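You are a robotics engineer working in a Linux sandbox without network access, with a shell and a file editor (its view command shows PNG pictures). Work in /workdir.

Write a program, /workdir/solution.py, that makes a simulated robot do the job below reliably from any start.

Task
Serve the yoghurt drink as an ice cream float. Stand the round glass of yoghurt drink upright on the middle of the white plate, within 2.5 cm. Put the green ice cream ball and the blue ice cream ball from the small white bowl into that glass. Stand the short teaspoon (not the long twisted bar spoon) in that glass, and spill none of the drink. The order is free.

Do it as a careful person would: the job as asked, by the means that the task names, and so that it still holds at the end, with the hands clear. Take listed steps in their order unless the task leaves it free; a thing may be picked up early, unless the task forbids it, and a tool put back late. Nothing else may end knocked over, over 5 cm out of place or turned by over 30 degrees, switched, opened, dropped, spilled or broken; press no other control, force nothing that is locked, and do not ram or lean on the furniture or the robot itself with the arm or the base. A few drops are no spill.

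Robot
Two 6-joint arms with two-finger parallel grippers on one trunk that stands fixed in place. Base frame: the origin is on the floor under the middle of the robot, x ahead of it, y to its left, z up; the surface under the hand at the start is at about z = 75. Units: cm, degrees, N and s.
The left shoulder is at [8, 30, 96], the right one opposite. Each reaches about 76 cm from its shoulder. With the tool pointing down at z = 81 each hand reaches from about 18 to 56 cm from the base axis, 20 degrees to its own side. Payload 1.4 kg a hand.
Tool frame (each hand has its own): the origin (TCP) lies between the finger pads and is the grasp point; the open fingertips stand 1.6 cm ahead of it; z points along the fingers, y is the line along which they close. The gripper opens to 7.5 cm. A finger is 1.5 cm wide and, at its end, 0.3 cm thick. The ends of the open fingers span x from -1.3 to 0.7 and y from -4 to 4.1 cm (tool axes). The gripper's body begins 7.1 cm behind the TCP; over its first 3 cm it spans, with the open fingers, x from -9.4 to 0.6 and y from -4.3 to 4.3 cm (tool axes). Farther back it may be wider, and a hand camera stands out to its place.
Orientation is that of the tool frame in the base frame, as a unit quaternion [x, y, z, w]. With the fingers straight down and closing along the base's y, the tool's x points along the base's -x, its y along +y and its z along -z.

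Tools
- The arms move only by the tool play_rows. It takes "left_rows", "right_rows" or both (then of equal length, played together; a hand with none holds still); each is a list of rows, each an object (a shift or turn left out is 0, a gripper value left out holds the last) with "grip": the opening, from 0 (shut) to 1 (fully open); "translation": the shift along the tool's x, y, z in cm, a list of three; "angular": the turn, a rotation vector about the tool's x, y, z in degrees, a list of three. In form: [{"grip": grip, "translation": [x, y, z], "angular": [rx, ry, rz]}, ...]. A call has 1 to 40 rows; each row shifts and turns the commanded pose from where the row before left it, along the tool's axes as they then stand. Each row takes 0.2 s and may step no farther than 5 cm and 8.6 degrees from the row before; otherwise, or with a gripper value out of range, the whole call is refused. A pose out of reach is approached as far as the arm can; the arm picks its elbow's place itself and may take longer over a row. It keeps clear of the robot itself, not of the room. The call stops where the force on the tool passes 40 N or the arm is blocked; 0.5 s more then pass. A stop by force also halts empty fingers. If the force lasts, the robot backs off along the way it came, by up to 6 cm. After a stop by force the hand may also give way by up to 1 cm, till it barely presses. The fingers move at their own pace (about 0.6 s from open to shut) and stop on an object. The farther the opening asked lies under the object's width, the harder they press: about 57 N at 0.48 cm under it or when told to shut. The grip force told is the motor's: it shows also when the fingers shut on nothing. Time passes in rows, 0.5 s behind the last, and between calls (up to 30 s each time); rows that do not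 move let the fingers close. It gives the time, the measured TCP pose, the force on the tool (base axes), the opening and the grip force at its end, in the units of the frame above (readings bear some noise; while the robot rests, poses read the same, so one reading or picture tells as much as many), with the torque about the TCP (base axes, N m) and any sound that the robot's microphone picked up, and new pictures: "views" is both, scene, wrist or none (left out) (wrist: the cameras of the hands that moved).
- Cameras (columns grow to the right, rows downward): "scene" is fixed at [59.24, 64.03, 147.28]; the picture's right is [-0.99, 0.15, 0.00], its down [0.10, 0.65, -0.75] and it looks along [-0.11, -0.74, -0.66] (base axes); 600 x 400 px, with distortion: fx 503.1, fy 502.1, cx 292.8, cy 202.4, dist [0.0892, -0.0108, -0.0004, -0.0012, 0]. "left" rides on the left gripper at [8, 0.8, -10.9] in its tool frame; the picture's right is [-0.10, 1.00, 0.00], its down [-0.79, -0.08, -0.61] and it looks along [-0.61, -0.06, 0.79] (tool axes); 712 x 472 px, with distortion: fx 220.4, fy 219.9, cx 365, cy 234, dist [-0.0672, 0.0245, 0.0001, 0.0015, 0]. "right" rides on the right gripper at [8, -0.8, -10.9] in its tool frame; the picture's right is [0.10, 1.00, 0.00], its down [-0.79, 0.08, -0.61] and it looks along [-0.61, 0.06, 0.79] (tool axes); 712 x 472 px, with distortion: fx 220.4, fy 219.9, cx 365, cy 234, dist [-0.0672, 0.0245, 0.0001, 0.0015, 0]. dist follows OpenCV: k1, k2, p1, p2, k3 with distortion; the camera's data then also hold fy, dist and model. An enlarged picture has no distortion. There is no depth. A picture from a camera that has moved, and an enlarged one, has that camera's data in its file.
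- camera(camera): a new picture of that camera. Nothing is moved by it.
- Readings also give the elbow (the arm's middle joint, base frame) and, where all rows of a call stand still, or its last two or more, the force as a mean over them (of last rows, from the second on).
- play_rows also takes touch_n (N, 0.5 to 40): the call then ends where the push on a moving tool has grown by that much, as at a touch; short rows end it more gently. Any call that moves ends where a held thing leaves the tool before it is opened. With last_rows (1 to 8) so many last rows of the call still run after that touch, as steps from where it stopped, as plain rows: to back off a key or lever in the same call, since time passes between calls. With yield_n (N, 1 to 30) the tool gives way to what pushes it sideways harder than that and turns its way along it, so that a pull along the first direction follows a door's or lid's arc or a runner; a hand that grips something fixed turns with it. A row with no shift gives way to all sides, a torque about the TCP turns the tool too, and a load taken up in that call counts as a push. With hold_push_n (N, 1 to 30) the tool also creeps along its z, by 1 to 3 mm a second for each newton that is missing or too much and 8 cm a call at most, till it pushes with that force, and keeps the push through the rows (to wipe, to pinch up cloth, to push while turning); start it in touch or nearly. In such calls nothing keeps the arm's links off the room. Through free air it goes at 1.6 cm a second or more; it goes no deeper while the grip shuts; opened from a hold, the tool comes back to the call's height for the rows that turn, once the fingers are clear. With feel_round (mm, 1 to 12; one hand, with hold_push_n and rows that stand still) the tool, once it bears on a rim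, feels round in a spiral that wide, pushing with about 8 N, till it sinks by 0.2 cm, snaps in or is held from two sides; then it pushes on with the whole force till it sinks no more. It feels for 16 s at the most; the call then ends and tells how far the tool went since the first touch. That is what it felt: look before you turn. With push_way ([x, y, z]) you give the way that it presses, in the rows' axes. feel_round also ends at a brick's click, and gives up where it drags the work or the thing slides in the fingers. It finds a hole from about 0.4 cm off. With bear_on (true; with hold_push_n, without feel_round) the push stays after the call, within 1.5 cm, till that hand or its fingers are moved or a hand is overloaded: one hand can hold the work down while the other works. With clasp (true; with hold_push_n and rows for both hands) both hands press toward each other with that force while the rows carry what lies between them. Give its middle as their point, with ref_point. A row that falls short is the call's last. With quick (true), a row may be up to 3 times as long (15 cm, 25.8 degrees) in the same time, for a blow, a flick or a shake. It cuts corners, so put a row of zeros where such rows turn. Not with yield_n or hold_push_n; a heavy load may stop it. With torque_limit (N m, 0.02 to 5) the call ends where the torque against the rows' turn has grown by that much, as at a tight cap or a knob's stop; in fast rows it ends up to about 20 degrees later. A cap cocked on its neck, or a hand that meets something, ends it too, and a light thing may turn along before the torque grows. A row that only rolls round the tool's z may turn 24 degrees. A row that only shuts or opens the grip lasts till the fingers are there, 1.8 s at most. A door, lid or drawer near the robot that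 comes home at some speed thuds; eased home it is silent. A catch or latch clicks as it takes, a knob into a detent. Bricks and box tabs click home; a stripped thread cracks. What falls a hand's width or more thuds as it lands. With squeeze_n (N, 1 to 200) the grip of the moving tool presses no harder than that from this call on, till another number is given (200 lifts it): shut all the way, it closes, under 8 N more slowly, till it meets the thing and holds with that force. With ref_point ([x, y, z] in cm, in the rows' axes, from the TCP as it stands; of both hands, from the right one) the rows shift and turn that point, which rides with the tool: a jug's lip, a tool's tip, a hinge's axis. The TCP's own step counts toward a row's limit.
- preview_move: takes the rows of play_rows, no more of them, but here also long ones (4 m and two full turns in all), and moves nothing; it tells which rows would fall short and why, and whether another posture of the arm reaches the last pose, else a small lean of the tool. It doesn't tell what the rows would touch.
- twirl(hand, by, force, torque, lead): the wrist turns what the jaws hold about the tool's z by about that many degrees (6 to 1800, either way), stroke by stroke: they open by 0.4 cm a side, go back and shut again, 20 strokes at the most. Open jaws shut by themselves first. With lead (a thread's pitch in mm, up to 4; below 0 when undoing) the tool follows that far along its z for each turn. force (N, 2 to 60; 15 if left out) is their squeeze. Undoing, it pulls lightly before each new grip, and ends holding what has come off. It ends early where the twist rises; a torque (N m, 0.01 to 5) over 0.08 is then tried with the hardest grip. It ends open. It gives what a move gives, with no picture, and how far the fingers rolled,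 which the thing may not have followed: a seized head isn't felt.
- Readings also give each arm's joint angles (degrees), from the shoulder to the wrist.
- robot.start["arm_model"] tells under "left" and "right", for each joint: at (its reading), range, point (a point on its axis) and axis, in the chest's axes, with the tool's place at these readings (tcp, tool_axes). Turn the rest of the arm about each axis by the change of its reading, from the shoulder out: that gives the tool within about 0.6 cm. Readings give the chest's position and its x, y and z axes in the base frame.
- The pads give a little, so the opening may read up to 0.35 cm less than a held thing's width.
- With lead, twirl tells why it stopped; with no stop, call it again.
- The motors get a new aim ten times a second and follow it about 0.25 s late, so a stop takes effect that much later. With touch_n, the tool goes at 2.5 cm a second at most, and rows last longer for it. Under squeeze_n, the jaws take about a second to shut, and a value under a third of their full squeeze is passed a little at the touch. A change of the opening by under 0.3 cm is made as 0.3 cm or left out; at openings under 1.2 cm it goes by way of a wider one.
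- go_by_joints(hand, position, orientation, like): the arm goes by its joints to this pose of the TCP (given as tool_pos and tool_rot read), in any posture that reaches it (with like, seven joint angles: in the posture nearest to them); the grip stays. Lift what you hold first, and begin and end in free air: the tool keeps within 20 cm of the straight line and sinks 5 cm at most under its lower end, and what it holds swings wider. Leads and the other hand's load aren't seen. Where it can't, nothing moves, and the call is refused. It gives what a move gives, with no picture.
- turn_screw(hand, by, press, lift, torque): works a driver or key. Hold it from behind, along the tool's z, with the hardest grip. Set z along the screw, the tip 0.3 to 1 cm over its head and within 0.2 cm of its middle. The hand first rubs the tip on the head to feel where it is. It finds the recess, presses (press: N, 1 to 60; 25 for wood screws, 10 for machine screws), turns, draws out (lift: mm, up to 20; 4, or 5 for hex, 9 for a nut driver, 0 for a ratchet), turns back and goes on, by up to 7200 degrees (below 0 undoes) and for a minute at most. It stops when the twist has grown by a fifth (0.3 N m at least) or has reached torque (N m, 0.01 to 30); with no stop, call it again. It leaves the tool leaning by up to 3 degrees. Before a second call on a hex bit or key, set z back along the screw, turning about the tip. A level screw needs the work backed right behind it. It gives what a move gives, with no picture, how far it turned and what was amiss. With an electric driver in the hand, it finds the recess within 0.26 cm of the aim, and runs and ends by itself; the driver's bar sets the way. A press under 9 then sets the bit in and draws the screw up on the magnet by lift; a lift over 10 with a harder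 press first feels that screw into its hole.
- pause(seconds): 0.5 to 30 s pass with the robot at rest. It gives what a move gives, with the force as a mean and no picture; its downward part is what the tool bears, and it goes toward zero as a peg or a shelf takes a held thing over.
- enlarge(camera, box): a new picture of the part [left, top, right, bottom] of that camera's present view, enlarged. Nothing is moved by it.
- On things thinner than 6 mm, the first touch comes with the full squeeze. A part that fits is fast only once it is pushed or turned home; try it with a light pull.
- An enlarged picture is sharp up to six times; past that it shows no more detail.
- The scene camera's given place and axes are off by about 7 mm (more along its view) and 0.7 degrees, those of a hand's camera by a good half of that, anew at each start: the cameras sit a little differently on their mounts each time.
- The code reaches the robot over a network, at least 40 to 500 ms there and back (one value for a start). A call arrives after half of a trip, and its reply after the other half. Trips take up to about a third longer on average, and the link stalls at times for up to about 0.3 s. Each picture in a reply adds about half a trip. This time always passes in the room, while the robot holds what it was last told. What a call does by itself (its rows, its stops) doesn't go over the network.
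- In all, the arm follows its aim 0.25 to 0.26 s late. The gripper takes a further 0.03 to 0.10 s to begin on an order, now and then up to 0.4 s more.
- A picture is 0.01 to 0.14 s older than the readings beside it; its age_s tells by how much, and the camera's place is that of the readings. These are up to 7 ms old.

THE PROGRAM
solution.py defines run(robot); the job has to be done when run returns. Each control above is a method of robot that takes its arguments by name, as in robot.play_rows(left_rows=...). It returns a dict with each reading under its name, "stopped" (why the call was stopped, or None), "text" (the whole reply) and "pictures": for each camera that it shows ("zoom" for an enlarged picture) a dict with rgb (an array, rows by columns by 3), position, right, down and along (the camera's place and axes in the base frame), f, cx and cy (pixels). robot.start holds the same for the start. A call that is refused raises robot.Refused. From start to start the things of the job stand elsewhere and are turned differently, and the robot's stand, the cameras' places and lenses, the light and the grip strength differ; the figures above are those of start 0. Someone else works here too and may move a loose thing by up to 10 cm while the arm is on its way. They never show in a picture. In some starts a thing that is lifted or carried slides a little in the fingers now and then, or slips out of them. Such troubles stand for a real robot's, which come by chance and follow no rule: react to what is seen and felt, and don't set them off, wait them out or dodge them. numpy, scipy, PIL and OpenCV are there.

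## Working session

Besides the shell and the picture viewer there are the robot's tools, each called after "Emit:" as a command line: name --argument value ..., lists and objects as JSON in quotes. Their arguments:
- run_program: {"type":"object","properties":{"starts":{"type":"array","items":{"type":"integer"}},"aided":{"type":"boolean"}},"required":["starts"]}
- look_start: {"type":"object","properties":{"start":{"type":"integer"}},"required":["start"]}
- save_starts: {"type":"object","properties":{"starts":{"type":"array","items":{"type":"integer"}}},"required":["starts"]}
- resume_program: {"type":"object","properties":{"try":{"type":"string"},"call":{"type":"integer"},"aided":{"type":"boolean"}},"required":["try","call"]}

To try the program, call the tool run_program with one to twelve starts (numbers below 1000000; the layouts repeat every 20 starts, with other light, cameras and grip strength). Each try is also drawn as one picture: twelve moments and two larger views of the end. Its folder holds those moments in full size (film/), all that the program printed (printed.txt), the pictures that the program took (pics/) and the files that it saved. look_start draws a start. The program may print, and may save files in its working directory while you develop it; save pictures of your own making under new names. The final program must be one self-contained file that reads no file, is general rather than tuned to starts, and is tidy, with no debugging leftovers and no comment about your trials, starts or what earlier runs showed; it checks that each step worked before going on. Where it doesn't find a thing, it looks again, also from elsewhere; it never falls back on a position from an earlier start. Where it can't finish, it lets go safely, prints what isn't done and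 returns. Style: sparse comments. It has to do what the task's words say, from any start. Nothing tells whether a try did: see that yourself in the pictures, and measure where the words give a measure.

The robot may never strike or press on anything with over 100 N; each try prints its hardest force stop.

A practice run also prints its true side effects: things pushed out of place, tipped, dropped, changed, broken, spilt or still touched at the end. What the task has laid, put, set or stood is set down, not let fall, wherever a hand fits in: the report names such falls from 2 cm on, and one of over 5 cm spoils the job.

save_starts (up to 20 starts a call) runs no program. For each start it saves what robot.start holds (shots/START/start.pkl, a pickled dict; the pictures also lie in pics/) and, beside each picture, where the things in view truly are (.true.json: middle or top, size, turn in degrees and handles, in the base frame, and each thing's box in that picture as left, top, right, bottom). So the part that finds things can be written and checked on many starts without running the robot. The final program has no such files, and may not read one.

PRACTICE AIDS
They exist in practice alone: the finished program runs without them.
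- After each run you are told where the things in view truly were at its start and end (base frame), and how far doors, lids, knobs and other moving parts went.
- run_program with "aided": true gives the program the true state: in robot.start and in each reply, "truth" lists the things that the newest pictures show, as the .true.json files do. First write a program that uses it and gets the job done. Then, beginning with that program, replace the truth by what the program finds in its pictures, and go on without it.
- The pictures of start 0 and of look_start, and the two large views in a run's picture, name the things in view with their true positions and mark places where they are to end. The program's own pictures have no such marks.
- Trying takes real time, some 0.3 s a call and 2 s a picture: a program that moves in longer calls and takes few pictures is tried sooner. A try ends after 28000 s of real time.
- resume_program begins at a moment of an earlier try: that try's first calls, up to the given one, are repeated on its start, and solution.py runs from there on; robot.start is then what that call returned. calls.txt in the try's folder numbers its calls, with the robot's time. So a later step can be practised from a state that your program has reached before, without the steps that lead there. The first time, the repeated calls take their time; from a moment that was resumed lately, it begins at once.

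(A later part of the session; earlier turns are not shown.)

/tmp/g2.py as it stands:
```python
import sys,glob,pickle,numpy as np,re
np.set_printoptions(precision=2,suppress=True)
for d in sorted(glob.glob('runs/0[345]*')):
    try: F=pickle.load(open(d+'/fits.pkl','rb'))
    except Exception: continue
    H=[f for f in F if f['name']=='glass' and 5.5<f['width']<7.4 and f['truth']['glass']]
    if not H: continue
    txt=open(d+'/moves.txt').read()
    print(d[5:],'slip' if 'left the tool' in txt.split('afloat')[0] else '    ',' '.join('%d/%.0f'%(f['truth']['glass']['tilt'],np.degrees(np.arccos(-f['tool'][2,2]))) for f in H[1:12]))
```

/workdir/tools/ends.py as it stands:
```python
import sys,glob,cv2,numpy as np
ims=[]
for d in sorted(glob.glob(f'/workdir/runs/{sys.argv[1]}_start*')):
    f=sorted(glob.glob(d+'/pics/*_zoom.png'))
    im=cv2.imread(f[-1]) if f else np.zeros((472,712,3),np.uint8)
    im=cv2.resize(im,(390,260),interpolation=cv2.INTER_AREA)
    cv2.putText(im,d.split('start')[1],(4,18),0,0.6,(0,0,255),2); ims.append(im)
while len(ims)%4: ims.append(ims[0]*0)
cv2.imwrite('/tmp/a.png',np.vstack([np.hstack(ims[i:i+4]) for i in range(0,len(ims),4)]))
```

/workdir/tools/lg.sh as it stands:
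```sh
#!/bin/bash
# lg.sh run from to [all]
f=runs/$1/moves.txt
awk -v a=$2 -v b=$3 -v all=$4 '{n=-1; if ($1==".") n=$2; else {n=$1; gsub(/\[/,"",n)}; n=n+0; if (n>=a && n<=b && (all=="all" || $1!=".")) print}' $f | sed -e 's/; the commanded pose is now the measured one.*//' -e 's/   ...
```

Emit:
run_program --starts '[152,159,130,166,167,168,169,170,171,172,173,174]' --aided true

```text
start 152: the program ran to its end; ended at 276 s after 161 calls; force stops 0; side effects: none; picture: runs/060_start152/film.png
truly, at the start (base frame, cm): round glass middle [70.2, 4.1, 79.6], turned -90.0 degrees; side plate middle [26.4, 7.6, 76.0], turned -98.0 degrees; green ice cream ball middle [33.0, -16.0, 76.7], turned -90.0 degrees; blue ice cream ball middle [35.0, -12.0, 76.7], turned -90.0 degrees; teaspoon middle [33.2, 24.2, 75.7], turned -142.0 degrees; glass top [70.2, 4.1, 75.4], turned -90.0 degrees; bar spoon middle [38.0, -40.0, 75.4], turned -90.0 degrees; small bowl middle [34.0, -14.0, 77.3], turned -90.0 degrees; crumpled foil lid middle [67.1, -21.1, 75.4], turned -88.0 degrees; sealed ice cream pouch middle [72.2, -35.0, 76.3]; coaster middle [65.5, -50.5, 75.3], turned -70.0 degrees; squeezed yoghurt bottle middle [78.2, -18.8, 76.9], turned 170.0 degrees; mug middle [42.0, 44.5, 79.7], turned 110.0 degrees
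truly, at the end (base frame, cm): round glass middle [26.2, 7.3, 80.2], turned -141.0 degrees; side plate middle [26.4, 7.6, 76.0], turned -98.0 degrees; teaspoon middle [25.9, 6.5, 82.0], turned 91.0 degrees; mug middle [42.0, 44.5, 79.7], turned 110.0 degrees; bar spoon middle [38.0, -40.0, 75.4], turned -90.0 degrees; window handle middle [9.6, -69.9, 128.7], turned to 0.0 degrees (shut 0.0, open 90.0); opened yoghurt bottle middle [56.5, 35.0, 79.9], turned 80.0 degrees
truly, parts that move: window handle turns from 0 (shut) to 90 (open) degrees: 0 at the start, 0 to 0 on the way, 0 at the end; syrup pump slides from 0 (shut) to 13 (open) mm: -0 at the start, -0 to -0 on the way, -0 at the end
[161 276s] spent {'play_rows': (121, 344), 'camera': (39, 36), 'enlarge': (1, 3)} 492

start 159: the program ran to its end; ended at 438 s after 234 calls; force stops 0; side effects: none; picture: runs/060_start159/film.png
truly, at the start (base frame, cm): round glass middle [70.2, -5.9, 79.6], turned -90.0 degrees; side plate middle [25.7, -0.1, 76.0], turned -87.0 degrees; green ice cream ball middle [33.0, -26.0, 76.7], turned -90.0 degrees; blue ice cream ball middle [35.0, -22.0, 76.7], turned -90.0 degrees; teaspoon middle [46.3, 7.4, 75.7], turned -173.0 degrees; glass top [70.2, -5.9, 75.4], turned -90.0 degrees; mug middle [42.0, 34.5, 79.7], turned 110.0 degrees; small bowl middle [34.0, -24.0, 77.3], turned -90.0 degrees; tall glass middle [44.0, 45.0, 82.5], turned -90.0 degrees; paper straw middle [42.3, 53.1, 85.8], turned -84.0 degrees; paper straw middle [43.5, 53.5, 85.8], turned -50.0 degrees; paper straw middle [44.3, 54.1, 85.8], turned -37.0 degrees; paper straw middle [44.7, 54.8, 85.8], turned -26.0 degrees; paper straw middle [39.5, 58.0, 85.8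], turned 145.0 degrees; paper straw middle [45.0, 55.7, 85.8], turned -14.0 degrees; paper straw middle [40.2, 58.6, 85.8], turned 134.0 degrees
truly, at the end (base frame, cm): round glass middle [25.7, -0.2, 80.2], turned -21.0 degrees; side plate middle [25.7, -0.1, 76.0], turned -87.0 degrees; green ice cream ball middle [26.9, 2.0, 78.6], turned -92.0 degrees; blue ice cream ball middle [27.7, -0.2, 78.6], turned -36.0 degrees; teaspoon middle [25.4, 0.6, 82.0], turned -86.0 degrees; paper straw middle [39.5, 58.0, 85.8], turned 145.0 degrees; paper straw middle [40.2, 58.6, 85.8], turned 134.0 degrees; paper straw middle [42.3, 53.1, 85.8], turned -84.0 degrees; paper straw middle [43.5, 53.5, 85.8], turned -50.0 degrees; paper straw middle [44.3, 54.1, 85.8], turned -37.0 degrees; paper straw middle [44.7, 54.8, 85.8], turned -26.0 degrees; paper straw middle [44.2, 58.2, 85.8], turned 48.0 degrees; paper straw middle [45.0, 55.7, 85.8], turned -14.0 degrees; paper straw middle [44.8, 57.1, 85.8], turned 15.0 degrees; pint glass middle [42.0, 56.1, 82.5], turned -90.0 degrees; tall glass middle [44.0, 45.0, 82.5], turned -90.0 degrees
truly, parts that move: window handle turns from 0 (shut) to 90 (open) degrees: 0 at the start, 0 to 0 on the way, 0 at the end; syrup pump slides from 0 (shut) to 13 (open) mm: -0 at the start, -0 to -0 on the way, -0 at the end
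the glass is not there yet: the right arm halted: stopped in row 8 (right hand): the held thing left the tool; the commanded pose is now the measured one
trying again: the teaspoon is not where it was
[234 438s] spent {'play_rows': (174, 613), 'camera': (58, 54), 'pause': (1, 19), 'enlarge': (1, 2)} 830

start 130: the program ran to its end; ended at 338 s after 198 calls; force stops 0; side effects: none; picture: runs/060_start130/film.png
truly, at the start (base frame, cm): round glass middle [70.2, 4.1, 79.6], turned -90.0 degrees; side plate middle [25.4, 2.5, 76.0], turned 179.0 degrees; green ice cream ball middle [33.0, -16.0, 76.7], turned -90.0 degrees; blue ice cream ball middle [35.0, -12.0, 76.7], turned -90.0 degrees; teaspoon middle [44.6, 27.1, 75.7], turned 165.0 degrees; glass top [70.2, 4.1, 75.4], turned -90.0 degrees; bar spoon middle [38.0, -40.0, 75.4], turned -90.0 degrees; small bowl middle [34.0, -14.0, 77.3], turned -90.0 degrees; crumpled foil lid middle [67.1, -21.1, 75.4], turned -88.0 degrees; sealed ice cream pouch middle [72.2, -35.0, 76.3]; coaster middle [65.5, -50.5, 75.3], turned -70.0 degrees; mug middle [42.0, 44.5, 79.7], turned 110.0 degrees; opened yoghurt bottle middle [56.5, 35.0, 79.9], turned 80.0 degrees; squeezed yoghurt bottle middle [78.2, -18.8, 76.9], turned 170.0 degrees; crumpled foil lid middle [60.1, 28.2, 75.3], turned -38.0 degrees; coaster middle [77.5, -50.5, 75.3], turned -90.0 degrees
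truly, at the end (base frame, cm): round glass middle [25.2, 2.4, 80.2], turned -169.0 degrees; side plate middle [25.4, 2.5, 76.0], turned 179.0 degrees; blue ice cream ball middle [25.4, -0.1, 78.6], turned -104.0 degrees; teaspoon middle [25.5, 1.6, 82.0], turned 99.0 degrees; mug middle [42.0, 44.5, 79.7], turned 110.0 degrees; bar spoon middle [38.0, -40.0, 75.4], turned -90.0 degrees; window handle middle [9.6, -69.9, 128.7], turned to 0.0 degrees (shut 0.0, open 90.0); opened yoghurt bottle middle [56.5, 35.0, 79.9], turned 80.0 degrees
truly, parts that move: window handle turns from 0 (shut) to 90 (open) degrees: 0 at the start, 0 to 0 on the way, 0 at the end; syrup pump slides from 0 (shut) to 13 (open) mm: -0 at the start, -0 to -0 on the way, -0 at the end; cold key of the frother slides from 0 (shut) to 2 (open) mm: -0 at the start, -0 to -0 on the way, -0 at the end
[198 338s] spent {'play_rows': (155, 389), 'camera': (42, 39), 'enlarge': (1, 2)} 540

start 166: the program ran to its end; ended at 332 s after 195 calls; force stops 0; side effects: none; picture: runs/060_start166/film.png
truly, at the start (base frame, cm): round glass middle [70.2, 4.1, 79.6], turned -90.0 degrees; side plate middle [25.7, 3.1, 76.0], turned -83.0 degrees; green ice cream ball middle [33.0, -16.0, 76.7], turned -90.0 degrees; blue ice cream ball middle [35.0, -12.0, 76.7], turned -90.0 degrees; teaspoon middle [36.7, 25.5, 75.7], turned 106.0 degrees; glass top [70.2, 4.1, 75.4], turned -90.0 degrees; small bowl middle [34.0, -14.0, 77.3], turned -90.0 degrees; mug middle [42.0, 44.5, 79.7], turned 110.0 degrees; opened yoghurt bottle middle [56.5, 35.0, 79.9], turned 80.0 degrees; bar spoon middle [38.0, -40.0, 75.4], turned -90.0 degrees; crumpled foil lid middle [60.1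, 28.2, 75.3], turned -38.0 degrees
truly, at the end (base frame, cm): round glass middle [25.6, 2.8, 80.2], turned -154.0 degrees; side plate middle [25.7, 3.1, 76.0], turned -83.0 degrees; blue ice cream ball middle [25.4, 1.3, 78.6], turned -90.0 degrees; teaspoon middle [25.4, 2.0, 82.0], turned 84.0 degrees; paper straw middle [42.3, 63.1, 85.8], turned -84.0 degrees; paper straw middle [39.5, 68.0, 85.8], turned 145.0 degrees; paper straw middle [43.5, 63.5, 85.8], turned -50.0 degrees; paper straw middle [44.3, 64.1, 85.8], turned -37.0 degrees; tall glass middle [44.0, 55.0, 82.5], turned -90.0 degrees; paper straw middle [44.7, 64.8, 85.8], turned -26.0 degrees; mug middle [42.0, 44.5, 79.7], turned 110.0 degrees; paper straw middle [45.0, 65.7, 85.8], turned -14.0 degrees; paper straw middle [44.8, 67.1, 85.8], turned 15.0 degrees; pint glass middle [42.0, 66.1, 82.5], turned -90.0 degrees; bar spoon middle [38.0, -40.0, 75.4], turned -90.0 degrees; window handle middle [9.6, -69.9, 128.7], turned to 0.0 degrees (shut 0.0, open 90.0)
truly, parts that move: syrup pump slides from 0 (shut) to 13 (open) mm: -0 at the start, -0 to -0 on the way, -0 at the end; window handle turns from 0 (shut) to 90 (open) degrees: 0 at the start, 0 to 0 on the way, 0 at the end
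the glass is not there yet: the left hand lost its load
[195 332s] spent {'play_rows': (144, 389), 'camera': (50, 45), 'enlarge': (1, 2)} 560

start 167: the program ran to its end; ended at 342 s after 200 calls; force stops 0; side effects: none; picture: runs/060_start167/film.png
truly, at the start (base frame, cm): round glass middle [75.2, -5.9, 79.6], turned -90.0 degrees; side plate middle [41.7, -7.0, 76.0], turned 13.0 degrees; green ice cream ball middle [38.0, -26.0, 76.7], turned -90.0 degrees; blue ice cream ball middle [40.0, -22.0, 76.7], turned -90.0 degrees; teaspoon middle [43.7, 13.6, 75.7], turned -61.0 degrees; glass top [75.2, -5.9, 75.4], turned -90.0 degrees; small bowl middle [39.0, -24.0, 77.3], turned -90.0 degrees; mug middle [47.0, 34.5, 79.7], turned 110.0 degrees; tall glass middle [49.0, 45.0, 82.5], turned -90.0 degrees; paper straw middle [47.3, 53.1, 85.8], turned -84.0 degrees; paper straw middle [48.5, 53.5, 85.8], turned -50.0 degrees; paper straw middle [49.3, 54.1, 85.8], turned -37.0 degrees; paper straw middle [49.7, 54.8, 85.8], turned -26.0 degrees; paper straw middle [44.5, 58.0, 85.8], turned 145.0 degrees; paper straw middle [45.2, 58.6, 85.8], turned 134.0 degrees; paper straw middle [50.0, 55.7, 85.8], turned -14.0 degrees
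truly, at the end (base frame, cm): round glass middle [41.6, -6.6, 80.2], turned -76.0 degrees; side plate middle [41.7, -7.0, 76.0], turned 13.0 degrees; green ice cream ball middle [43.1, -4.7, 78.6], turned -131.0 degrees; teaspoon middle [42.3, -6.3, 82.0], turned -151.0 degrees; bar spoon middle [43.0, -50.0, 75.4], turned -90.0 degrees; mug middle [47.0, 34.5, 79.7], turned 110.0 degrees; small bowl middle [38.9, -24.1, 77.3], turned -91.0 degrees
truly, parts that move: syrup pump slides from 0 (shut) to 13 (open) mm: -0 at the start, -0 to -0 on the way, -0 at the end
[200 342s] spent {'play_rows': (158, 413), 'camera': (41, 39), 'enlarge': (1, 2)} 577

start 168: the program ran to its end; ended at 301 s after 164 calls; force stops 0; side effects: none; picture: runs/060_start168/film.png
truly, at the start (base frame, cm): round glass middle [70.2, -15.9, 79.6], turned -90.0 degrees; side plate middle [31.1, -16.3, 76.0], turned 92.0 degrees; green ice cream ball middle [33.0, -36.0, 76.7], turned -90.0 degrees; blue ice cream ball middle [35.0, -32.0, 76.7], turned -90.0 degrees; teaspoon middle [29.4, 15.6, 75.7], turned -85.0 degrees; glass top [70.2, -15.9, 75.4], turned -90.0 degrees; paper straw middle [42.2, 43.1, 85.8], turned -84.0 degrees; paper straw middle [43.5, 43.5, 85.8], turned -50.0 degrees; small bowl middle [34.0, -34.0, 77.3], turned -90.0 degrees; paper straw middle [44.2, 44.1, 85.8], turned -37.0 degrees; paper straw middle [39.5, 48.0, 85.8], turned 145.0 degrees; tall glass middle [44.0, 35.0, 82.5], turned -90.0 degrees; paper straw middle [44.7, 44.9, 85.8], turned -26.0 degrees; paper straw middle [40.2, 48.6, 85.8], turned 134.0 degrees; paper straw middle [45.0, 45.7, 85.8], turned -14.0 degrees; mug middle [42.0, 24.5, 79.7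], turned 110.0 degrees
truly, at the end (base frame, cm): round glass middle [31.1, -16.1, 80.2], turned -46.0 degrees; side plate middle [31.1, -16.3, 76.0], turned 92.0 degrees; blue ice cream ball middle [32.6, -17.0, 78.6], turned 141.0 degrees; teaspoon middle [31.3, -16.9, 82.0], turned 108.0 degrees; glass top [31.1, -16.1, 76.0], turned -46.0 degrees; small bowl middle [33.9, -34.1, 77.3], turned -92.0 degrees; bar spoon middle [38.0, -60.0, 75.4], turned -90.0 degrees; mug middle [42.0, 24.5, 79.7], turned 110.0 degrees
truly, parts that move: kitchen scale tare button slides from 0 (shut) to 2 (open) mm: -0 at the start, -0 to -0 on the way, -0 at the end
trying again: the teaspoon is not where it was
[164 301s] spent {'play_rows': (122, 350), 'camera': (41, 38), 'enlarge': (1, 2)} 517

start 169: the program ran to its end; ended at 504 s after 249 calls; force stops 0; side effects: none; picture: runs/060_start169/film.png
truly, at the start (base frame, cm): round glass middle [71.5, 34.9, 79.6], turned -45.0 degrees; side plate middle [46.5, 14.2, 76.0], turned -161.0 degrees; green ice cream ball middle [59.4, -5.7, 76.7], turned -45.0 degrees; blue ice cream ball middle [58.0, -1.4, 76.7], turned -45.0 degrees; teaspoon middle [24.7, 15.3, 75.7], turned -130.0 degrees; glass top [71.5, 34.9, 75.4], turned -45.0 degrees; mug middle [23.0, 43.5, 79.7], turned 155.0 degrees; opened yoghurt bottle middle [40.0, 47.0, 79.9], turned 125.0 degrees; small bowl middle [58.7, -3.5, 77.3], turned -45.0 degrees; tall glass middle [17.0, 52.3, 82.5], turned -45.0 degrees; foil lid of the white yoghurt bottle middle [65.0, 45.2, 84.6]; syrup pump middle [51.1, 64.5, 95.9], slid to -0.0 (shut 0.0, open 1.3)
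truly, at the end (base frame, cm): round glass middle [46.5, 14.1, 80.2], turned -71.0 degrees; side plate middle [46.5, 14.2, 76.0], turned -161.0 degrees; blue ice cream ball middle [48.9, 13.6, 78.6], turned 113.0 degrees; teaspoon middle [47.3, 14.2, 82.0], turned 174.0 degrees; mug middle [23.0, 43.5, 79.7], turned 155.0 degrees; opened yoghurt bottle middle [40.0, 47.0, 79.9], turned 125.0 degrees; crumpled foil lid middle [47.3, 44.8, 75.3], turned 7.0 degrees; vanilla syrup bottle middle [52.3, 65.8, 83.8], turned -45.0 degrees
truly, parts that move: syrup pump slides from 0 (shut) to 13 (open) mm: -0 at the start, -0 to -0 on the way, -0 at the end; cold key of the frother slides from 0 (shut) to 2 (open) mm: -0 at the start, -0 to -0 on the way, -0 at the end; hot key of the frother slides from 0 (shut) to 2 (open) mm: -0 at the start, -0 to -0 on the way, -0 at the end
trying again: the green ball was missed
the blue ball is not there yet: the right hand lost its load
the green ball is not there yet: it did not get into the mouth of the glass
the blue ball is not there yet: it did not get into the mouth of the glass
[249 504s] spent {'play_rows': (195, 559), 'camera': (53, 56), 'enlarge': (1, 3)} 796

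start 170: the program ran to its end; ended at 426 s after 233 calls; force stops 0; side effects: none; picture: runs/060_start170/film.png
truly, at the start (base frame, cm): round glass middle [70.2, 4.1, 79.6], turned -90.0 degrees; side plate middle [25.4, 2.5, 76.0], turned 179.0 degrees; green ice cream ball middle [33.0, -16.0, 76.7], turned -90.0 degrees; blue ice cream ball middle [35.0, -12.0, 76.7], turned -90.0 degrees; teaspoon middle [44.6, 27.1, 75.7], turned 165.0 degrees; glass top [70.2, 4.1, 75.4], turned -90.0 degrees; bar spoon middle [38.0, -40.0, 75.4], turned -90.0 degrees; small bowl middle [34.0, -14.0, 77.3], turned -90.0 degrees; crumpled foil lid middle [67.1, -21.1, 75.4], turned -88.0 degrees; sealed ice cream pouch middle [72.2, -35.0, 76.3]; coaster middle [65.5, -50.5, 75.3], turned -70.0 degrees; mug middle [42.0, 44.5, 79.7], turned 110.0 degrees; opened yoghurt bottle middle [56.5, 35.0, 79.9], turned 80.0 degrees; squeezed yoghurt bottle middle [78.2, -18.8, 76.9], turned 170.0 degrees; crumpled foil lid middle [60.1, 28.2, 75.3], turned -38.0 degrees
truly, at the end (base frame, cm): round glass middle [25.5, 2.3, 80.2], turned -155.0 degrees; side plate middle [25.4, 2.5, 76.0], turned 179.0 degrees; green ice cream ball middle [27.9, 1.6, 78.6], turned 29.0 degrees; teaspoon middle [26.0, 0.7, 82.5], turned 83.0 degrees; mug middle [42.0, 44.5, 79.7], turned 110.0 degrees; bar spoon middle [38.0, -40.0, 75.4], turned -90.0 degrees; window handle middle [9.6, -69.9, 128.7], turned to 0.0 degrees (shut 0.0, open 90.0); opened yoghurt bottle middle [56.5, 35.0, 79.9], turned 80.0 degrees
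truly, parts that move: window handle turns from 0 (shut) to 90 (open) degrees: 0 at the start, 0 to 0 on the way, 0 at the end; syrup pump slides from 0 (shut) to 13 (open) mm: -0 at the start, -0 to -0 on the way, -0 at the end; cold key of the frother slides from 0 (shut) to 2 (open) mm: -0 at the start, -0 to -0 on the way, -0 at the end
the blue ball is not there yet: the right hand lost its load
[233 426s] spent {'play_rows': (171, 471), 'camera': (61, 65), 'enlarge': (1, 2)} 664

start 171: the program ran to its end; ended at 371 s after 206 calls; force stops 0; side effects: none; picture: runs/060_start171/film.png
truly, at the start (base frame, cm): round glass middle [70.2, -10.9, 79.6], turned -90.0 degrees; side plate middle [34.0, -10.0, 76.0], turned -90.0 degrees; green ice cream ball middle [33.0, -31.0, 76.7], turned -90.0 degrees; blue ice cream ball middle [35.0, -27.0, 76.7], turned -90.0 degrees; teaspoon middle [21.8, -1.6, 75.7], turned -85.0 degrees; glass top [70.2, -10.9, 75.4], turned -90.0 degrees; small bowl middle [34.0, -29.0, 77.3], turned -90.0 degrees; mug middle [42.0, 29.5, 79.7], turned 110.0 degrees; paper straw middle [42.3, 48.1, 85.8], turned -84.0 degrees; tall glass middle [44.0, 40.0, 82.5], turned -90.0 degrees; paper straw middle [43.5, 48.5, 85.8], turned -50.0 degrees; paper straw middle [44.3, 49.1, 85.8], turned -37.0 degrees; paper straw middle [44.7, 49.8, 85.8], turned -26.0 degrees; paper straw middle [39.5, 53.0, 85.8], turned 145.0 degrees; paper straw middle [45.0, 50.7, 85.8], turned -14.0 degrees; paper straw middle [40.2, 53.6, 85.8], turned 134.0 degrees
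truly, at the end (base frame, cm): round glass middle [33.7, -9.9, 80.2], turned -60.0 degrees; side plate middle [34.0, -10.0, 76.0], turned -90.0 degrees; green ice cream ball middle [36.2, -10.1, 78.6], turned -87.0 degrees; teaspoon middle [34.3, -10.5, 82.0], turned 127.0 degrees; glass top [33.7, -9.9, 76.0], turned -60.0 degrees; paper straw middle [39.5, 53.0, 85.8], turned 145.0 degrees; paper straw middle [40.2, 53.6, 85.8], turned 134.0 degrees; paper straw middle [42.3, 48.1, 85.8], turned -84.0 degrees; paper straw middle [43.5, 48.5, 85.8], turned -50.0 degrees; paper straw middle [44.3, 49.1, 85.8], turned -37.0 degrees; paper straw middle [44.7, 49.8, 85.8], turned -26.0 degrees; paper straw middle [45.0, 50.7, 85.8], turned -14.0 degrees; pint glass middle [42.0, 51.1, 82.5], turned -90.0 degrees; bar spoon middle [38.0, -55.0, 75.4], turned -90.0 degrees; tall glass middle [44.0, 40.0, 82.5], turned -90.0 degrees; small bowl middle [34.0, -29.0, 77.3], turned -90.0 degrees
truly, parts that move: kitchen scale tare button slides from 0 (shut) to 2 (open) mm: -0 at the start, -0 to -0 on the way, -0 at the end
trying again: the teaspoon is not where it was
[206 371s] spent {'play_rows': (159, 429), 'camera': (46, 40), 'enlarge': (1, 1)} 611

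start 172: the program ran to its end; ended at 422 s after 206 calls; force stops 0; side effects: none; picture: runs/060_start172/film.png
truly, at the start (base frame, cm): round glass middle [70.2, 4.1, 79.6], turned -90.0 degrees; side plate middle [26.4, 7.6, 76.0], turned -98.0 degrees; green ice cream ball middle [33.0, -16.0, 76.7], turned -90.0 degrees; blue ice cream ball middle [35.0, -12.0, 76.7], turned -90.0 degrees; teaspoon middle [33.2, 24.2, 75.7], turned -142.0 degrees; glass top [70.2, 4.1, 75.4], turned -90.0 degrees; bar spoon middle [38.0, -40.0, 75.4], turned -90.0 degrees; small bowl middle [34.0, -14.0, 77.3], turned -90.0 degrees; sealed ice cream pouch middle [72.2, -35.0, 76.3]; coaster middle [65.5, -50.5, 75.3], turned -70.0 degrees; squeezed yoghurt bottle middle [78.2, -18.8, 76.9], turned 170.0 degrees; mug middle [42.0, 44.5, 79.7], turned 110.0 degrees
truly, at the end (base frame, cm): round glass middle [26.7, 7.2, 80.2], turned -143.0 degrees; side plate middle [26.4, 7.6, 76.0], turned -98.0 degrees; teaspoon middle [27.0, 6.5, 82.0], turned 103.0 degrees; mug middle [42.0, 44.5, 79.7], turned 110.0 degrees; bar spoon middle [38.0, -40.0, 75.4], turned -90.0 degrees; window handle middle [9.6, -69.9, 128.7], turned to 0.0 degrees (shut 0.0, open 90.0); opened yoghurt bottle middle [56.5, 35.0, 79.9], turned 80.0 degrees
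truly, parts that move: window handle turns from 0 (shut) to 90 (open) degrees: 0 at the start, 0 to 0 on the way, 0 at the end; syrup pump slides from 0 (shut) to 13 (open) mm: -0 at the start, -0 to -0 on the way, -0 at the end; cold key of the frother slides from 0 (shut) to 2 (open) mm: -0 at the start, -0 to -0 on the way, -0 at the end
trying again: the teaspoon is not where it was
[206 422s] spent {'play_rows': (159, 471), 'camera': (46, 55), 'enlarge': (1, 2)} 665

start 173: the program ran to its end; ended at 470 s after 195 calls; force stops 0; side effects: none; picture: runs/060_start173/film.png
truly, at the start (base frame, cm): round glass middle [70.2, 4.1, 79.6], turned -90.0 degrees; side plate middle [33.0, 7.6, 76.0], turned 86.0 degrees; green ice cream ball middle [33.0, -16.0, 76.7], turned -90.0 degrees; blue ice cream ball middle [35.0, -12.0, 76.7], turned -90.0 degrees; teaspoon middle [38.5, 32.0, 75.7], turned 165.0 degrees; glass top [70.2, 4.1, 75.4], turned -90.0 degrees; small bowl middle [34.0, -14.0, 77.3], turned -90.0 degrees; mug middle [42.0, 44.5, 79.7], turned 110.0 degrees; bar spoon middle [38.0, -40.0, 75.4], turned -90.0 degrees
truly, at the end (base frame, cm): round glass middle [33.0, 7.7, 80.2], turned -117.0 degrees; side plate middle [33.0, 7.6, 76.0], turned 86.0 degrees; teaspoon middle [33.8, 7.5, 82.0], turned 173.0 degrees; paper straw middle [42.3, 63.1, 85.8], turned -84.0 degrees; paper straw middle [39.5, 68.0, 85.8], turned 145.0 degrees; paper straw middle [43.5, 63.5, 85.8], turned -50.0 degrees; paper straw middle [40.2, 68.6, 85.8], turned 134.0 degrees; paper straw middle [44.3, 64.1, 85.8], turned -37.0 degrees; paper straw middle [44.7, 64.8, 85.8], turned -26.0 degrees; tall glass middle [44.0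, 55.0, 82.5], turned -90.0 degrees; paper straw middle [44.2, 68.2, 85.8], turned 48.0 degrees; pint glass middle [42.0, 66.1, 82.5], turned -90.0 degrees; mug middle [42.0, 44.5, 79.7], turned 110.0 degrees; bar spoon middle [38.0, -40.0, 75.4], turned -90.0 degrees; window handle middle [9.6, -69.9, 128.7], turned to 0.0 degrees (shut 0.0, open 90.0); lid middle [58.5, 65.0, 98.1], turned -78.0 degrees
truly, parts that move: window handle turns from 0 (shut) to 90 (open) degrees: 0 at the start, 0 to 0 on the way, 0 at the end; syrup pump slides from 0 (shut) to 13 (open) mm: -0 at the start, -0 to -0 on the way, -0 at the end; cold key of the frother slides from 0 (shut) to 2 (open) mm: -0 at the start, -0 to -0 on the way, -0 at the end
[195 470s] spent {'play_rows': (138, 552), 'camera': (56, 108), 'enlarge': (1, 2)} 883

start 174: the program ran to its end; ended at 286 s after 155 calls; force stops 0; side effects: none; picture: runs/060_start174/film.png
truly, at the start (base frame, cm): round glass middle [70.2, -10.9, 79.6], turned -90.0 degrees; side plate middle [27.4, -4.3, 76.0], turned 16.0 degrees; green ice cream ball middle [33.0, -31.0, 76.7], turned -90.0 degrees; blue ice cream ball middle [35.0, -27.0, 76.7], turned -90.0 degrees; teaspoon middle [24.2, 15.3, 75.7], turned -152.0 degrees; small bowl middle [34.0, -29.0, 77.3], turned -90.0 degrees; mug middle [42.0, 29.5, 79.7], turned 110.0 degrees; paper straw middle [42.3, 48.1, 85.8], turned -84.0 degrees; tall glass middle [44.0, 40.0, 82.5], turned -90.0 degrees; paper straw middle [43.5, 48.5, 85.8], turned -50.0 degrees; paper straw middle [44.3, 49.1, 85.8], turned -37.0 degrees; paper straw middle [44.7, 49.8, 85.8], turned -26.0 degrees; paper straw middle [39.5, 53.0, 85.8], turned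 145.0 degrees; paper straw middle [45.0, 50.7, 85.8], turned -14.0 degrees; paper straw middle [40.2, 53.6, 85.8], turned 134.0 degrees; paper straw middle [44.8, 52.1, 85.8], turned 15.0 degrees
truly, at the end (base frame, cm): round glass middle [27.3, -4.0, 80.2], turned -27.0 degrees; side plate middle [27.4, -4.3, 76.0], turned 16.0 degrees; teaspoon middle [27.3, -4.8, 82.0], turned 93.0 degrees; paper straw middle [39.5, 53.0, 85.8], turned 145.0 degrees; paper straw middle [40.2, 53.6, 85.8], turned 134.0 degrees; paper straw middle [42.3, 48.1, 85.8], turned -84.0 degrees; paper straw middle [43.5, 48.5, 85.8], turned -50.0 degrees; paper straw middle [44.3, 49.1, 85.8], turned -37.0 degrees; paper straw middle [44.7, 49.8, 85.8], turned -26.0 degrees; paper straw middle [44.8, 52.1, 85.8], turned 15.0 degrees; paper straw middle [45.0, 50.7, 85.8], turned -14.0 degrees; pint glass middle [42.0, 51.1, 82.5], turned -90.0 degrees; bar spoon middle [38.0, -55.0, 75.4], turned -90.0 degrees; tall glass middle [44.0, 40.0, 82.5], turned -90.0 degrees; lid middle [58.5, 50.0, 98.1], turned -78.0 degrees; small bowl middle [34.0, -29.0, 77.3], turned -90.0 degrees
truly, parts that move: kitchen scale tare button slides from 0 (shut) to 2 (open) mm: -0 at the start, -0 to -0 on the way, -0 at the end; window handle turns from 0 (shut) to 90 (open) degrees: 0 at the start, 0 to 0 on the way, 0 at the end
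[155 286s] spent {'play_rows': (116, 350), 'camera': (38, 42), 'enlarge': (1, 2)} 484
```

```bash
cd /workdir && cp src/{base,find,fit,see,arm,room,dev,job}.py bak/v12_src/ && python3 tools/ends.py 060; python3 /tmp/g2.py | tail -12; grep -n "trouble\|ball grasp\|at ball\|TRUE\|fit glass" runs/060_start169/moves.txt | sed -n 12,60p | cut -c1-160
```

```text
059_start148      0/52 2/53 2/53 3/53 3/54
059_start151      0/55 3/56 3/55 3/55 4/54
059_start152      0/64 4/65 7/67 10/70 13/72 16/74
059_start155 slip 0/64 0/58 0/58 0/49 0/49 1/50 2/50 2/50
059_start158      1/61 3/61 3/61 3/61 4/61
059_start159 slip 0/61 0/55 0/55 3/56 4/57 6/58 6/58 7/57 8/54 8/53 7/51
059_start160      0/61 3/61 4/62 4/62 4/62
059_start161      0/55 1/55 1/56 2/56 2/56
059_start162      0/61 3/62 4/62 5/63 5/64 5/64
059_start163      0/70 4/71 4/71 4/71 4/71
059_start164      0/58 2/58 2/59 3/59
059_start165      0/58 3/58 3/58 2/56
71:[53 95s] ball grasp right -0.89 z [ 0.5  -0.05 -0.87] x [-0.83  0.26 -0.49] tilt 0.09
85:[62 126s] at ball [0.23 0.1  0.89]
91:[67 131s] at ball [0.34 0.2  0.32]
101:[76 143s] trouble the green ball was missed
107:[79 148s] ball grasp right -1.02 z [ 0.3   0.49 -0.82] x [-0.43 -0.7  -0.57] tilt -0.0
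118:[85 172s] at ball [-0.17 -0.12  0.74]
125:[91 178s] at ball [ 0.04 -0.    0.15]
132:[98 189s] trouble the right hand lost its load
138:[101 194s] ball grasp right -0.6 z [ 0.29  0.41 -0.87] x [-0.5 -0.7 -0.5] tilt 0.0
152:[110 225s] at ball [0.31 0.1  0.87]
158:[115 230s] at ball [0.29 0.2  0.3 ]
166:[123 244s] fit glass [46.58 13.62 75.76] tilt [-1.  -0.8] score 0.63  d=[ 0.08 -0.48  0.16] tcp [46.66 13.62 89.16]
167:[123 244s]    TRUE green [46.2, 13.9, 88.1] yaw -32.0 tilt 41 [86.1, 90.1]
170:[126 248s] fit glass [46.74 13.58 75.74] tilt [-1.3 -1.1] score 0.68  d=[ 0.24 -0.52  0.14] tcp [46.59 13.6  87.02]
171:[126 248s]    TRUE green [46.1, 13.9, 86.0] yaw -32.0 tilt 41 [84.0, 88.0]
173:[128 251s] fit glass [46.86 13.45 75.69] tilt [-1.7 -1.4] score 0.7  d=[ 0.36 -0.65  0.09] tcp [46.99 13.99 85.51]
174:[128 251s]    TRUE green [46.5, 14.3, 84.6] yaw -33.0 tilt 43 [82.6, 86.6]
175:[128 251s] trouble it did not get into the mouth of the glass
178:[131 256s] fit glass [46.8  13.46 75.75] tilt [-1.  -0.8] score 0.63  d=[ 0.3  -0.64  0.15] tcp [46.84 13.5  89.24]
179:[131 256s]    TRUE green [46.2, 14.0, 88.2] yaw -32.0 tilt 41 [86.2, 90.2]
182:[135 260s] fit glass [46.85 13.41 75.71] tilt [-1.3 -0.8] score 0.68  d=[ 0.35 -0.69  0.11] tcp [46.88 13.51 87.28]
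183:[135 260s]    TRUE green [46.3, 14.0, 86.3] yaw -32.0 tilt 41 [84.3, 88.3]
185:[137 264s] fit glass [46.97 13.34 75.67] tilt [-1.7 -1.3] score 0.71  d=[ 0.47 -0.76  0.07] tcp [47.17 13.7  85.13]
186:[137 264s]    TRUE green [46.6, 14.1, 84.2] yaw -33.0 tilt 43 [82.2, 86.2]
193:[144 283s] fit glass [46.35 13.97 75.59] tilt [-0.1  0.5] score 0.66  d=[-0.15 -0.13 -0.01] tcp [42.43 15.2  92.44]
205:[151 302s] ball grasp right 0.24 z [ 0.38  0.19 -0.91] x [-0.81 -0.41 -0.42] tilt 0.0
215:[158 319s] at ball [-0.12 -0.03  0.71]
221:[163 324s] at ball [ 0.09  0.08 -0.03]
229:[171 339s] fit glass [46.68 13.57 76.01] tilt [-1.  -1.5] score 0.61  d=[ 0.18 -0.53  0.41] tcp [46.45 13.72 89.23]
230:[171 339s]    TRUE blue [46.5, 14.4, 88.5] yaw 118.0 tilt 137 [86.6, 90.4]
235:[176 346s] fit glass [46.95 13.41 75.95] tilt [-0.8 -1.5] score 0.67  d=[ 0.45 -0.69  0.35] tcp [46.89 13.71 87.89]
236:[176 346s]    TRUE blue [46.7, 14.6, 87.2] yaw 117.0 tilt 137 [85.3, 89.1]
238:[178 349s] fit glass [46.9  13.33 75.88] tilt [-1.6 -1. ] score 0.68  d=[ 0.4  -0.77  0.28] tcp [47.17 13.82 85.77]
239:[178 349s]    TRUE blue [47.0, 14.7, 85.2] yaw 116.0 tilt 137 [83.3, 87.1]
240:[178 349s] trouble it did not get into the mouth of the glass
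243:[181 353s] fit glass [46.83 13.42 75.99] tilt [-0.9 -1.6] score 0.6  d=[ 0.33 -0.68  0.39] tcp [46.87 13.33 89.39]
244:[181 353s]    TRUE blue [46.7, 14.1, 88.7] yaw 117.0 tilt 137 [86.8, 90.6]
248:[185 359s] fit glass [46.82 13.41 75.95] tilt [-1.4 -1.2] score 0.69  d=[ 0.32 -0.69  0.35] tcp [46.97 13.47 87.49]
249:[185 359s]    TRUE blue [46.8, 14.2, 86.8] yaw 117.0 tilt 137 [84.9, 88.7]
251:[187 362s] fit glass [46.8  13.43 75.89] tilt [-1.6 -0.9] score 0.68  d=[ 0.3  -0.67  0.29] tcp [47.08 13.65 85.49]
252:[187 362s]    TRUE blue [47.0, 14.4, 84.9] yaw 116.0 tilt 137 [83.0, 86.8]
259:[194 381s] fit glass [46.1  14.01 75.81] tilt [-0.1  0.9] score 0.7  d=[-0.4  -0.09  0.21] tcp [42.13 15.27 92.58]
290:[218 451s] fit glass [46.64 13.97 75.85] tilt [-1.6 -0.2] score 0.69  d=[ 0.14 -0.13  0.25] tcp [39.82 16.61 98.47]
291:[218 451s]    TRUE spoon [39.1, 16.5, 94.4] yaw 177.0 tilt 74 [87.4, 101.4]
297:[223 460s] fit glass [46.76 14.46 75.53] tilt [-0.8  1.5] score 0.66  d=[ 0.26  0.36 -0.07] tcp [45.47 15.15 97.19]
298:[223 460s]    TRUE spoon [44.7, 14.9, 93.1] yaw 175.0 tilt 73 [86.1, 100.1]
309:[233 475s] fit glass [46.59 14.61 75.74] tilt [-0.7  2.4] score 0.66  d=[0.09 0.51 0.14] tcp [49.54 13.91 92.72]
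310:[233 475s]    TRUE spoon [48.8, 13.6, 88.7] yaw 176.0 tilt 74 [81.6, 95.7]
319:[241 487s]    TRUE spoon [48.2, 14.1, 82.6] yaw 176.0 tilt 74 [75.6, 89.7]
```

View /tmp/a.png

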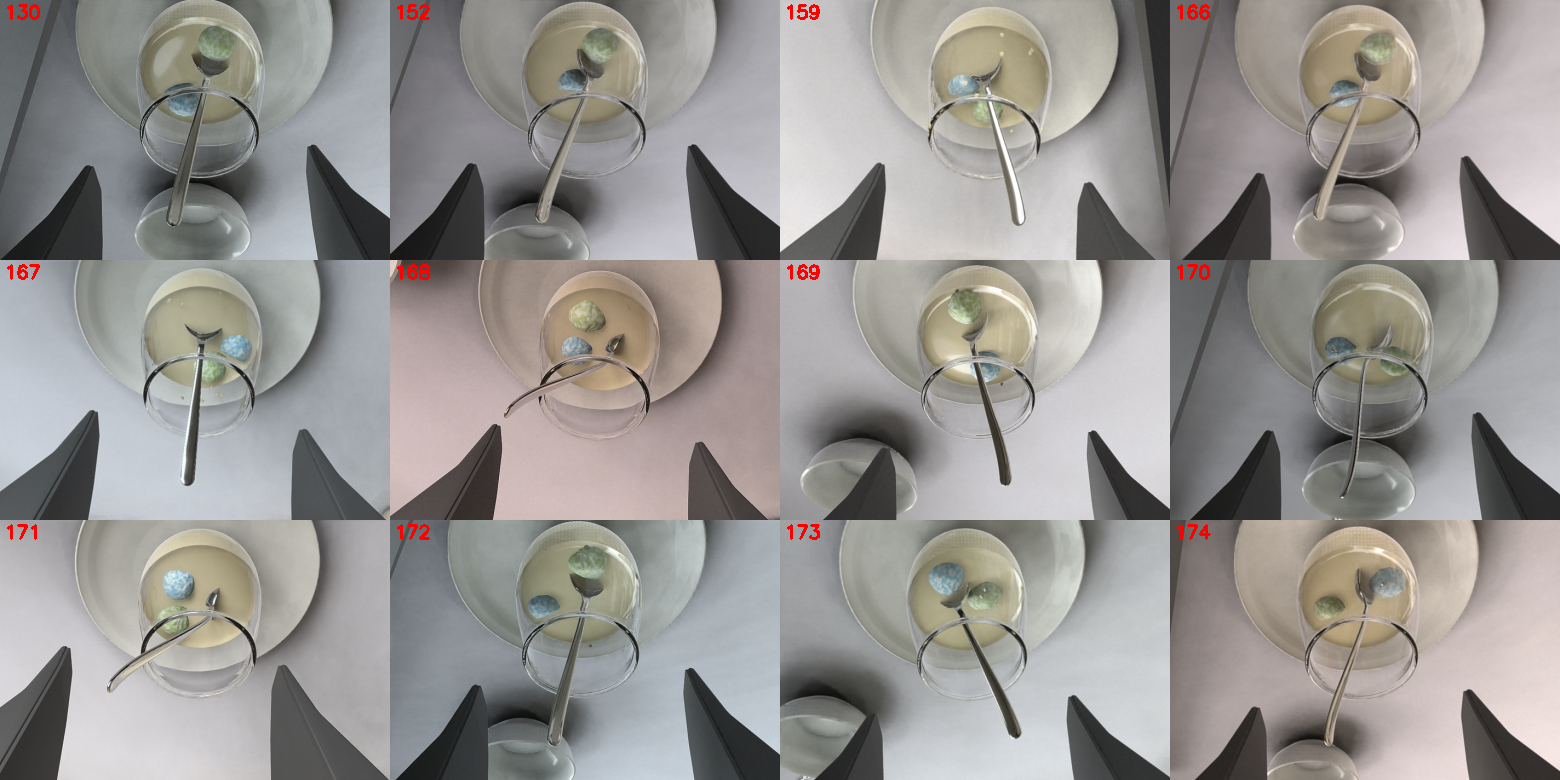

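```bash
cd /workdir && sed -i "s/0\[345\]/0[3-9]/" /tmp/g2.py && python3 /tmp/g2.py | tail -12; W=150 tools/lg.sh 060_start169 62 100 all | head -48; W=150 tools/lg.sh 060_start169 164 176 all
```

```text
060_start130      1/64 4/65 4/66 5/66 4/65 3/61
060_start152      0/64 4/65 5/66 6/66 3/63 3/63
060_start159 slip 1/61 3/62 1/46 1/46 4/46 4/47 5/47 4/46
060_start166      0/61 0/58 0/58 3/59 3/59 3/59 4/60 4/60
060_start167      0/70 2/70 3/71 3/70 2/70
060_start168      0/52 2/53 2/53 2/53 1/52
060_start169      0/52 1/52 2/52 2/53 2/53
060_start170      0/61 3/62 3/62 3/62 2/60 1/59 1/58
060_start171      0/55 2/55 2/55 2/56 1/55
060_start172      0/64 3/65 3/65 3/64 3/65 2/63
060_start173      0/63 2/64 3/64 3/64 3/64
060_start174      0/55 2/56 2/55 2/55 3/56 2/56
 . 62 r n=1 p=[59.31 -6.06 78.08] lag=[0.34 0.4 1.33] [ 0.5 -1.1 0. ] F=[-0.4, -0.1, 2.0] w=3.6 0.1 
[62 126s] at ball [0.23 0.1 0.89]
 . 63 r n=2 p=[59.24 -6.14 77.78] lag=[0.27 0.32 1.03] [ 0.5 -1. 0. ] F=[0.3, 0.8, 2.0] w=2.9 0.0 
 . 64 r n=1 p=[59.27 -6.09 77.65] lag=[0.3 0.37 1.15] [ 0.6 -1.1 -0. ] F=[0.1, 1.0, 2.1] w=2.89 0.0 
 . 65 r n=1 p=[59.36 -5.97 77.5 ] lag=[0.4 0.52 1.25] [ 0.8 -1.4 0.1] F=[-10.3, -5.1, 2.1] w=2.89 0.0 
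 . 66 r n=1 p=[59.43 -5.96 77.48] lag=[0.55 0.63 1.48] [ 1. -1.6 0.1] F=[0.6, 1.2, 2.5] w=2.89 0.1 
 . 67 r n=1 p=[59.42 -5.96 77.51] lag=[0.54 0.63 0.62] [ 1. -1.6 0.1] F=[0.7, 0.4, 0.8] w=2.89 0.1 
[67 131s] at ball [0.34 0.2 0.32]
 . 68 r n=1 p=[59.29 -6.07 77.41] lag=[0.41 0.52 0.52] [ 0.8 -1.2 0.2] F=[-0.8, 0.9, 0.6] w=2.58 0.1 
 . 69 r n=3 p=[59.24 -6.09 77.42] lag=[0.36 0.5 0.53] [ 0.7 -1.1 0.1] F=[0.1, -0.3, 0.3] w=2.29 0.7 
 . 70 r n=1 p=[59.31 -6.03 77.41] lag=[0.43 0.56 0.52] [ 0.9 -1.3 0.1] F=[4.7, 2.8, 0.8] w=2.88 0.0 
 . 71 r n=1 p=[59.17 -6.09 77.32] lag=[0.29 0.5 0.43] [ 0.8 -1. 0.2] F=[0.0, 0.4, 1.3] w=2.48 0.0 
 . 72 r n=3 p=[58.98 -6.2 77.12] lag=[0.1 0.39 0.23] [ 0.5 -0.5 0.3] F=[-8.9, -4.0, 0.1] w=2.39 2.2 
 . 73 r n=1 p=[59.12 -6.1 77.17] lag=[0.24 0.49 0.28] [ 0.8 -0.9 0.2] F=[2.2, 0.4, 0.3] w=2.92 0.0 
 . 74 r n=1 p=[59.09 -6.13 77.16] lag=[0.21 0.46 0.27] [ 0.7 -0.7 0.2] F=[1.1, 1.4, 0.4] w=2.52 0.0 
 . 75 r n=3 p=[59.03 -6.19 77.12] lag=[0.15 0.4 0.23] [ 0.7 -0.6 0.2] F=[-1.3, -0.6, 0.3] w=2.24 0.4 
 . 76 r n=1 p=[59.06 -6.17 77.17] lag=[0.18 0.42 0.28] [ 0.7 -0.6 0.2] F=[-4.0, -1.6, 0.3] w=2.93 0.1 
[76 143s] trouble the green ball was missed
 . 77 r n=11 p=[58.68 -6.41 86.66] lag=[-0.2 0.18 -1.06] [-0.1 1.1 0.2] F=[-6.8, -3.1, -1.7] w=2.94 0.1 
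 . 78 r n=9 p=[53.9 -6.71 88.16] lag=[ 0.18 -0.09 -0.84] [-0.5 0.4 -0.5] F=[10.3, 4.7, 1.3] w=7.5 0.1 
[79 148s] fit bowl [58.52 -4.14 75.32] tilt [-1. -2.8] score 0.64 d=[-0.08 -0.04 0.32] tcp [53.91 -6.78 88.11]
[79 148s] fit green [58.99 -5.99 77.04] tilt [0. 0.] score 0.76 0.71 d=[0.09 0.11 0.34] tcp [53.91 -6.78 88.11]
[79 148s] fit blue [57.72 -1.82 77.02] tilt [0. 0.] score 0.82 0.84 d=[-0.28 -0.22 0.32] tcp [53.91 -6.78 88.11]
[79 148s] ball grasp right -1.02 z [ 0.3 0.49 -0.82] x [-0.43 -0.7 -0.57] tilt -0.0
 . 80 r n=7 p=[57.18 -2.28 88.2 ] lag=[-0.23 0.05 0.5 ] [-0.4 -0. -0.1] F=[-4.4, -1.4, 0.3] w=3.6 0.0 
[81 163s] fit bowl [59.23 -4.42 75.29] tilt [-0.4 -2.6] score 0.54 d=[ 0.63 -0.32 0.29] tcp [57.22 -2.38 88.14]
[81 163s] fit green [59.67 -6.21 77.03] tilt [0. 0.] score 0.74 0.76 d=[ 0.77 -0.11 0.33] tcp [57.22 -2.38 88.14]
[81 163s] fit blue [58.47 -2.09 77.03] tilt [0. 0.] score 0.74 0.78 d=[ 0.47 -0.49 0.33] tcp [57.22 -2.38 88.14]
 . 82 r n=7 p=[58.52 -2.36 81.24] lag=[0.17 0.28 0.84] [-0.2 -0.6 -0.1] F=[4.2, 2.4, 1.2] w=3.6 0.2 
[83 167s] fit bowl [59.05 -4.66 75.13] tilt [-1.4 -1.2] score 0.6 d=[ 0.45 -0.56 0.13] tcp [58.54 -2.49 81.12]
[83 167s] fit green [59.49 -6.4 76.85] tilt [0. 0.] score 0.73 0.79 d=[ 0.59 -0.3 0.15] tcp [58.54 -2.49 81.12]
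[83 167s] fit blue [58.22 -2.45 76.85] tilt [0. 0.] score 0.62 0.76 d=[ 0.22 -0.85 0.15] tcp [58.54 -2.49 81.12]
 . 84 r n=5 p=[57.74 -3.01 78.39] lag=[0.03 0.21 0.1 ] [-0.5 -0. -0.2] F=[3.1, 0.9, -0.1] w=3.6 0.0 
 . 85 r n=2 p=[57.71 -3.06 78.27] lag=[-0.09 0.12 0.28] [-0.5 -0.1 -0.1] F=[-1.7, -0.2, 0.8] w=3.6 0.1 
[85 172s] at ball [-0.17 -0.12 0.74]
 . 86 r n=2 p=[57.69 -3.01 78.29] lag=[-0.11 0.17 0.3 ] [-0.2 0.2 0.1] F=[-4.1, -1.1, 0.8] w=2.9 0.1 
 . 87 r n=1 p=[57.72 -3.01 78.29] lag=[-0.08 0.17 0.55] [-0.1 0.1 0.1] F=[-5.4, -1.1, 1.2] w=2.9 0.0 
 . 88 r n=1 p=[57.88 -2.95 78.23] lag=[0.08 0.23 0.74] [ 0.1 -0.2 0. ] F=[-3.6, -0.8, 1.5] w=2.9 0.0 
 . 89 r n=1 p=[57.88 -2.95 77.96] lag=[0.08 0.23 0.72] [-0. -0.1 0.2] F=[-0.8, 0.0, 1.4] w=2.9 0.0 
 . 90 r n=1 p=[57.95 -2.91 77.89] lag=[0.27 0.3 0.9 ] [ 0.1 -0.5 0. ] F=[-0.1, 1.6, 2.0] w=2.9 0.1 
 . 91 r n=1 p=[57.92 -2.94 77.68] lag=[0.24 0.27 0.94] [ 0.2 -0.5 0.1] F=[-5.9, -2.5, 1.2] w=2.9 0.1 
[91 178s] at ball [ 0.04 -0. 0.15]
 . 92 r n=1 p=[57.94 -2.94 77.48] lag=[0.26 0.27 0.74] [ 0.2 -0.7 -0. ] F=[-0.5, -0.3, 1.2] w=2.6 0.0 
 . 93 r n=3 p=[57.92 -2.97 77.45] lag=[0.24 0.24 0.71] [ 0.2 -0.6 0. ] F=[-4.3, -0.3, 1.2] w=2.3 0.3 
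 . 94 r n=1 p=[58.03 -2.96 77.52] lag=[0.35 0.25 0.78] [ 0.2 -0.9 -0. ] F=[0.9, 0.7, 2.4] w=2.9 0.1 
 . 95 r n=1 p=[58.03 -2.97 77.5 ] lag=[0.35 0.24 0.76] [ 0.2 -0.9 -0. ] F=[0.2, 1.6, 0.6] w=2.5 0.1 
 . 96 r n=3 p=[58.01 -2.97 77.49] lag=[0.33 0.24 0.75] [ 0.2 -0.9 -0. ] F=[-0.1, 0.4, 0.9] w=2.15 0.7 
 . 97 r n=11 p=[57.62 -3.19 86.36] lag=[-0.06 0.02 -0.89] [-0.4 0.9 0.1] F=[11.4, 5.1, -0.2] w=2.45 0.1 
 . 164 r n=1 p=[56.81 -3.99 77.2 ] lag=[0.45 0.08 0.61] [ 0.4 -0.8 -0.1] F=[3.2, 1.1, 2.1] w=2.58 0.0 
 . 165 r n=3 p=[56.73 -3.92 77.22] lag=[0.37 0.15 0.63] [ 0.2 -0.7 0. ] F=[-4.6, -3.1, 0.3] w=2.3 0.1 
 . 166 r n=1 p=[56.81 -3.95 77.23] lag=[0.45 0.12 0.64] [ 0.4 -0.8 0. ] F=[-3.9, -1.7, 1.5] w=2.9 0.1 
 . 167 r n=1 p=[56.82 -3.96 77.23] lag=[0.46 0.11 0.64] [ 0.4 -0.8 0. ] F=[-2.2, -0.1, 1.2] w=2.5 0.0 
 . 168 r n=3 p=[56.8 -3.95 77.21] lag=[0.44 0.12 0.62] [ 0.4 -0.8 0. ] F=[-2.8, -1.4, 1.0] w=2.15 1.3 
 . 169 r n=11 p=[56.31 -4.2 86.48] lag=[-0.05 -0.13 -0.9 ] [-0.5 0.8 0. ] F=[3.8, 1.9, -0.7] w=2.16 0.9 
 . 170 r n=15 p=[46.45 13.8 89.25] lag=[-0.01 -0.3 -1.19] [-1.1 1.1 -0.2] F=[-2.1, -3.3, -2.6] w=2.16 1.1 
[171 339s] fit glass [46.68 13.57 76.01] tilt [-1. -1.5] score 0.61 d=[ 0.18 -0.53 0.41] tcp [46.45 13.72 89.23]
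[171 339s] TRUE blue [46.5, 14.4, 88.5] yaw 118.0 tilt 137 [86.6, 90.4]
 . 172 r n=3 p=[46.78 14.01 88.53] lag=[-0.03 0.02 -0.32] [-0.4 0.4 -0.1] F=[4.8, 5.1, 1.7] w=2.16 0.8 
 . 173 r n=4 p=[46.69 13.68 87.24] lag=[-0.14 0. -0.73] [-0.8 0.6 -0.1] F=[4.2, 5.0, 0.4] w=2.16 1.0 
 . 174 r n=2 p=[46.69 13.65 87.27] lag=[-0.25 -0.05 -1.12] [-0.8 0.6 -0.1] F=[-0.3, 1.3, -1.4] w=2.16 1.4 
 . 175 r n=2 p=[46.85 13.78 87.94] lag=[-0.2 0.04 -0.83] [-0.6 0.4 -0.1] F=[-3.4, -2.8, -2.1] w=2.16 1.2 
[176 346s] fit glass [46.95 13.41 75.95] tilt [-0.8 -1.5] score 0.67 d=[ 0.45 -0.69 0.35] tcp [46.89 13.71 87.89]
[176 346s] TRUE blue [46.7, 14.6, 87.2] yaw 117.0 tilt 137 [85.3, 89.1]
```

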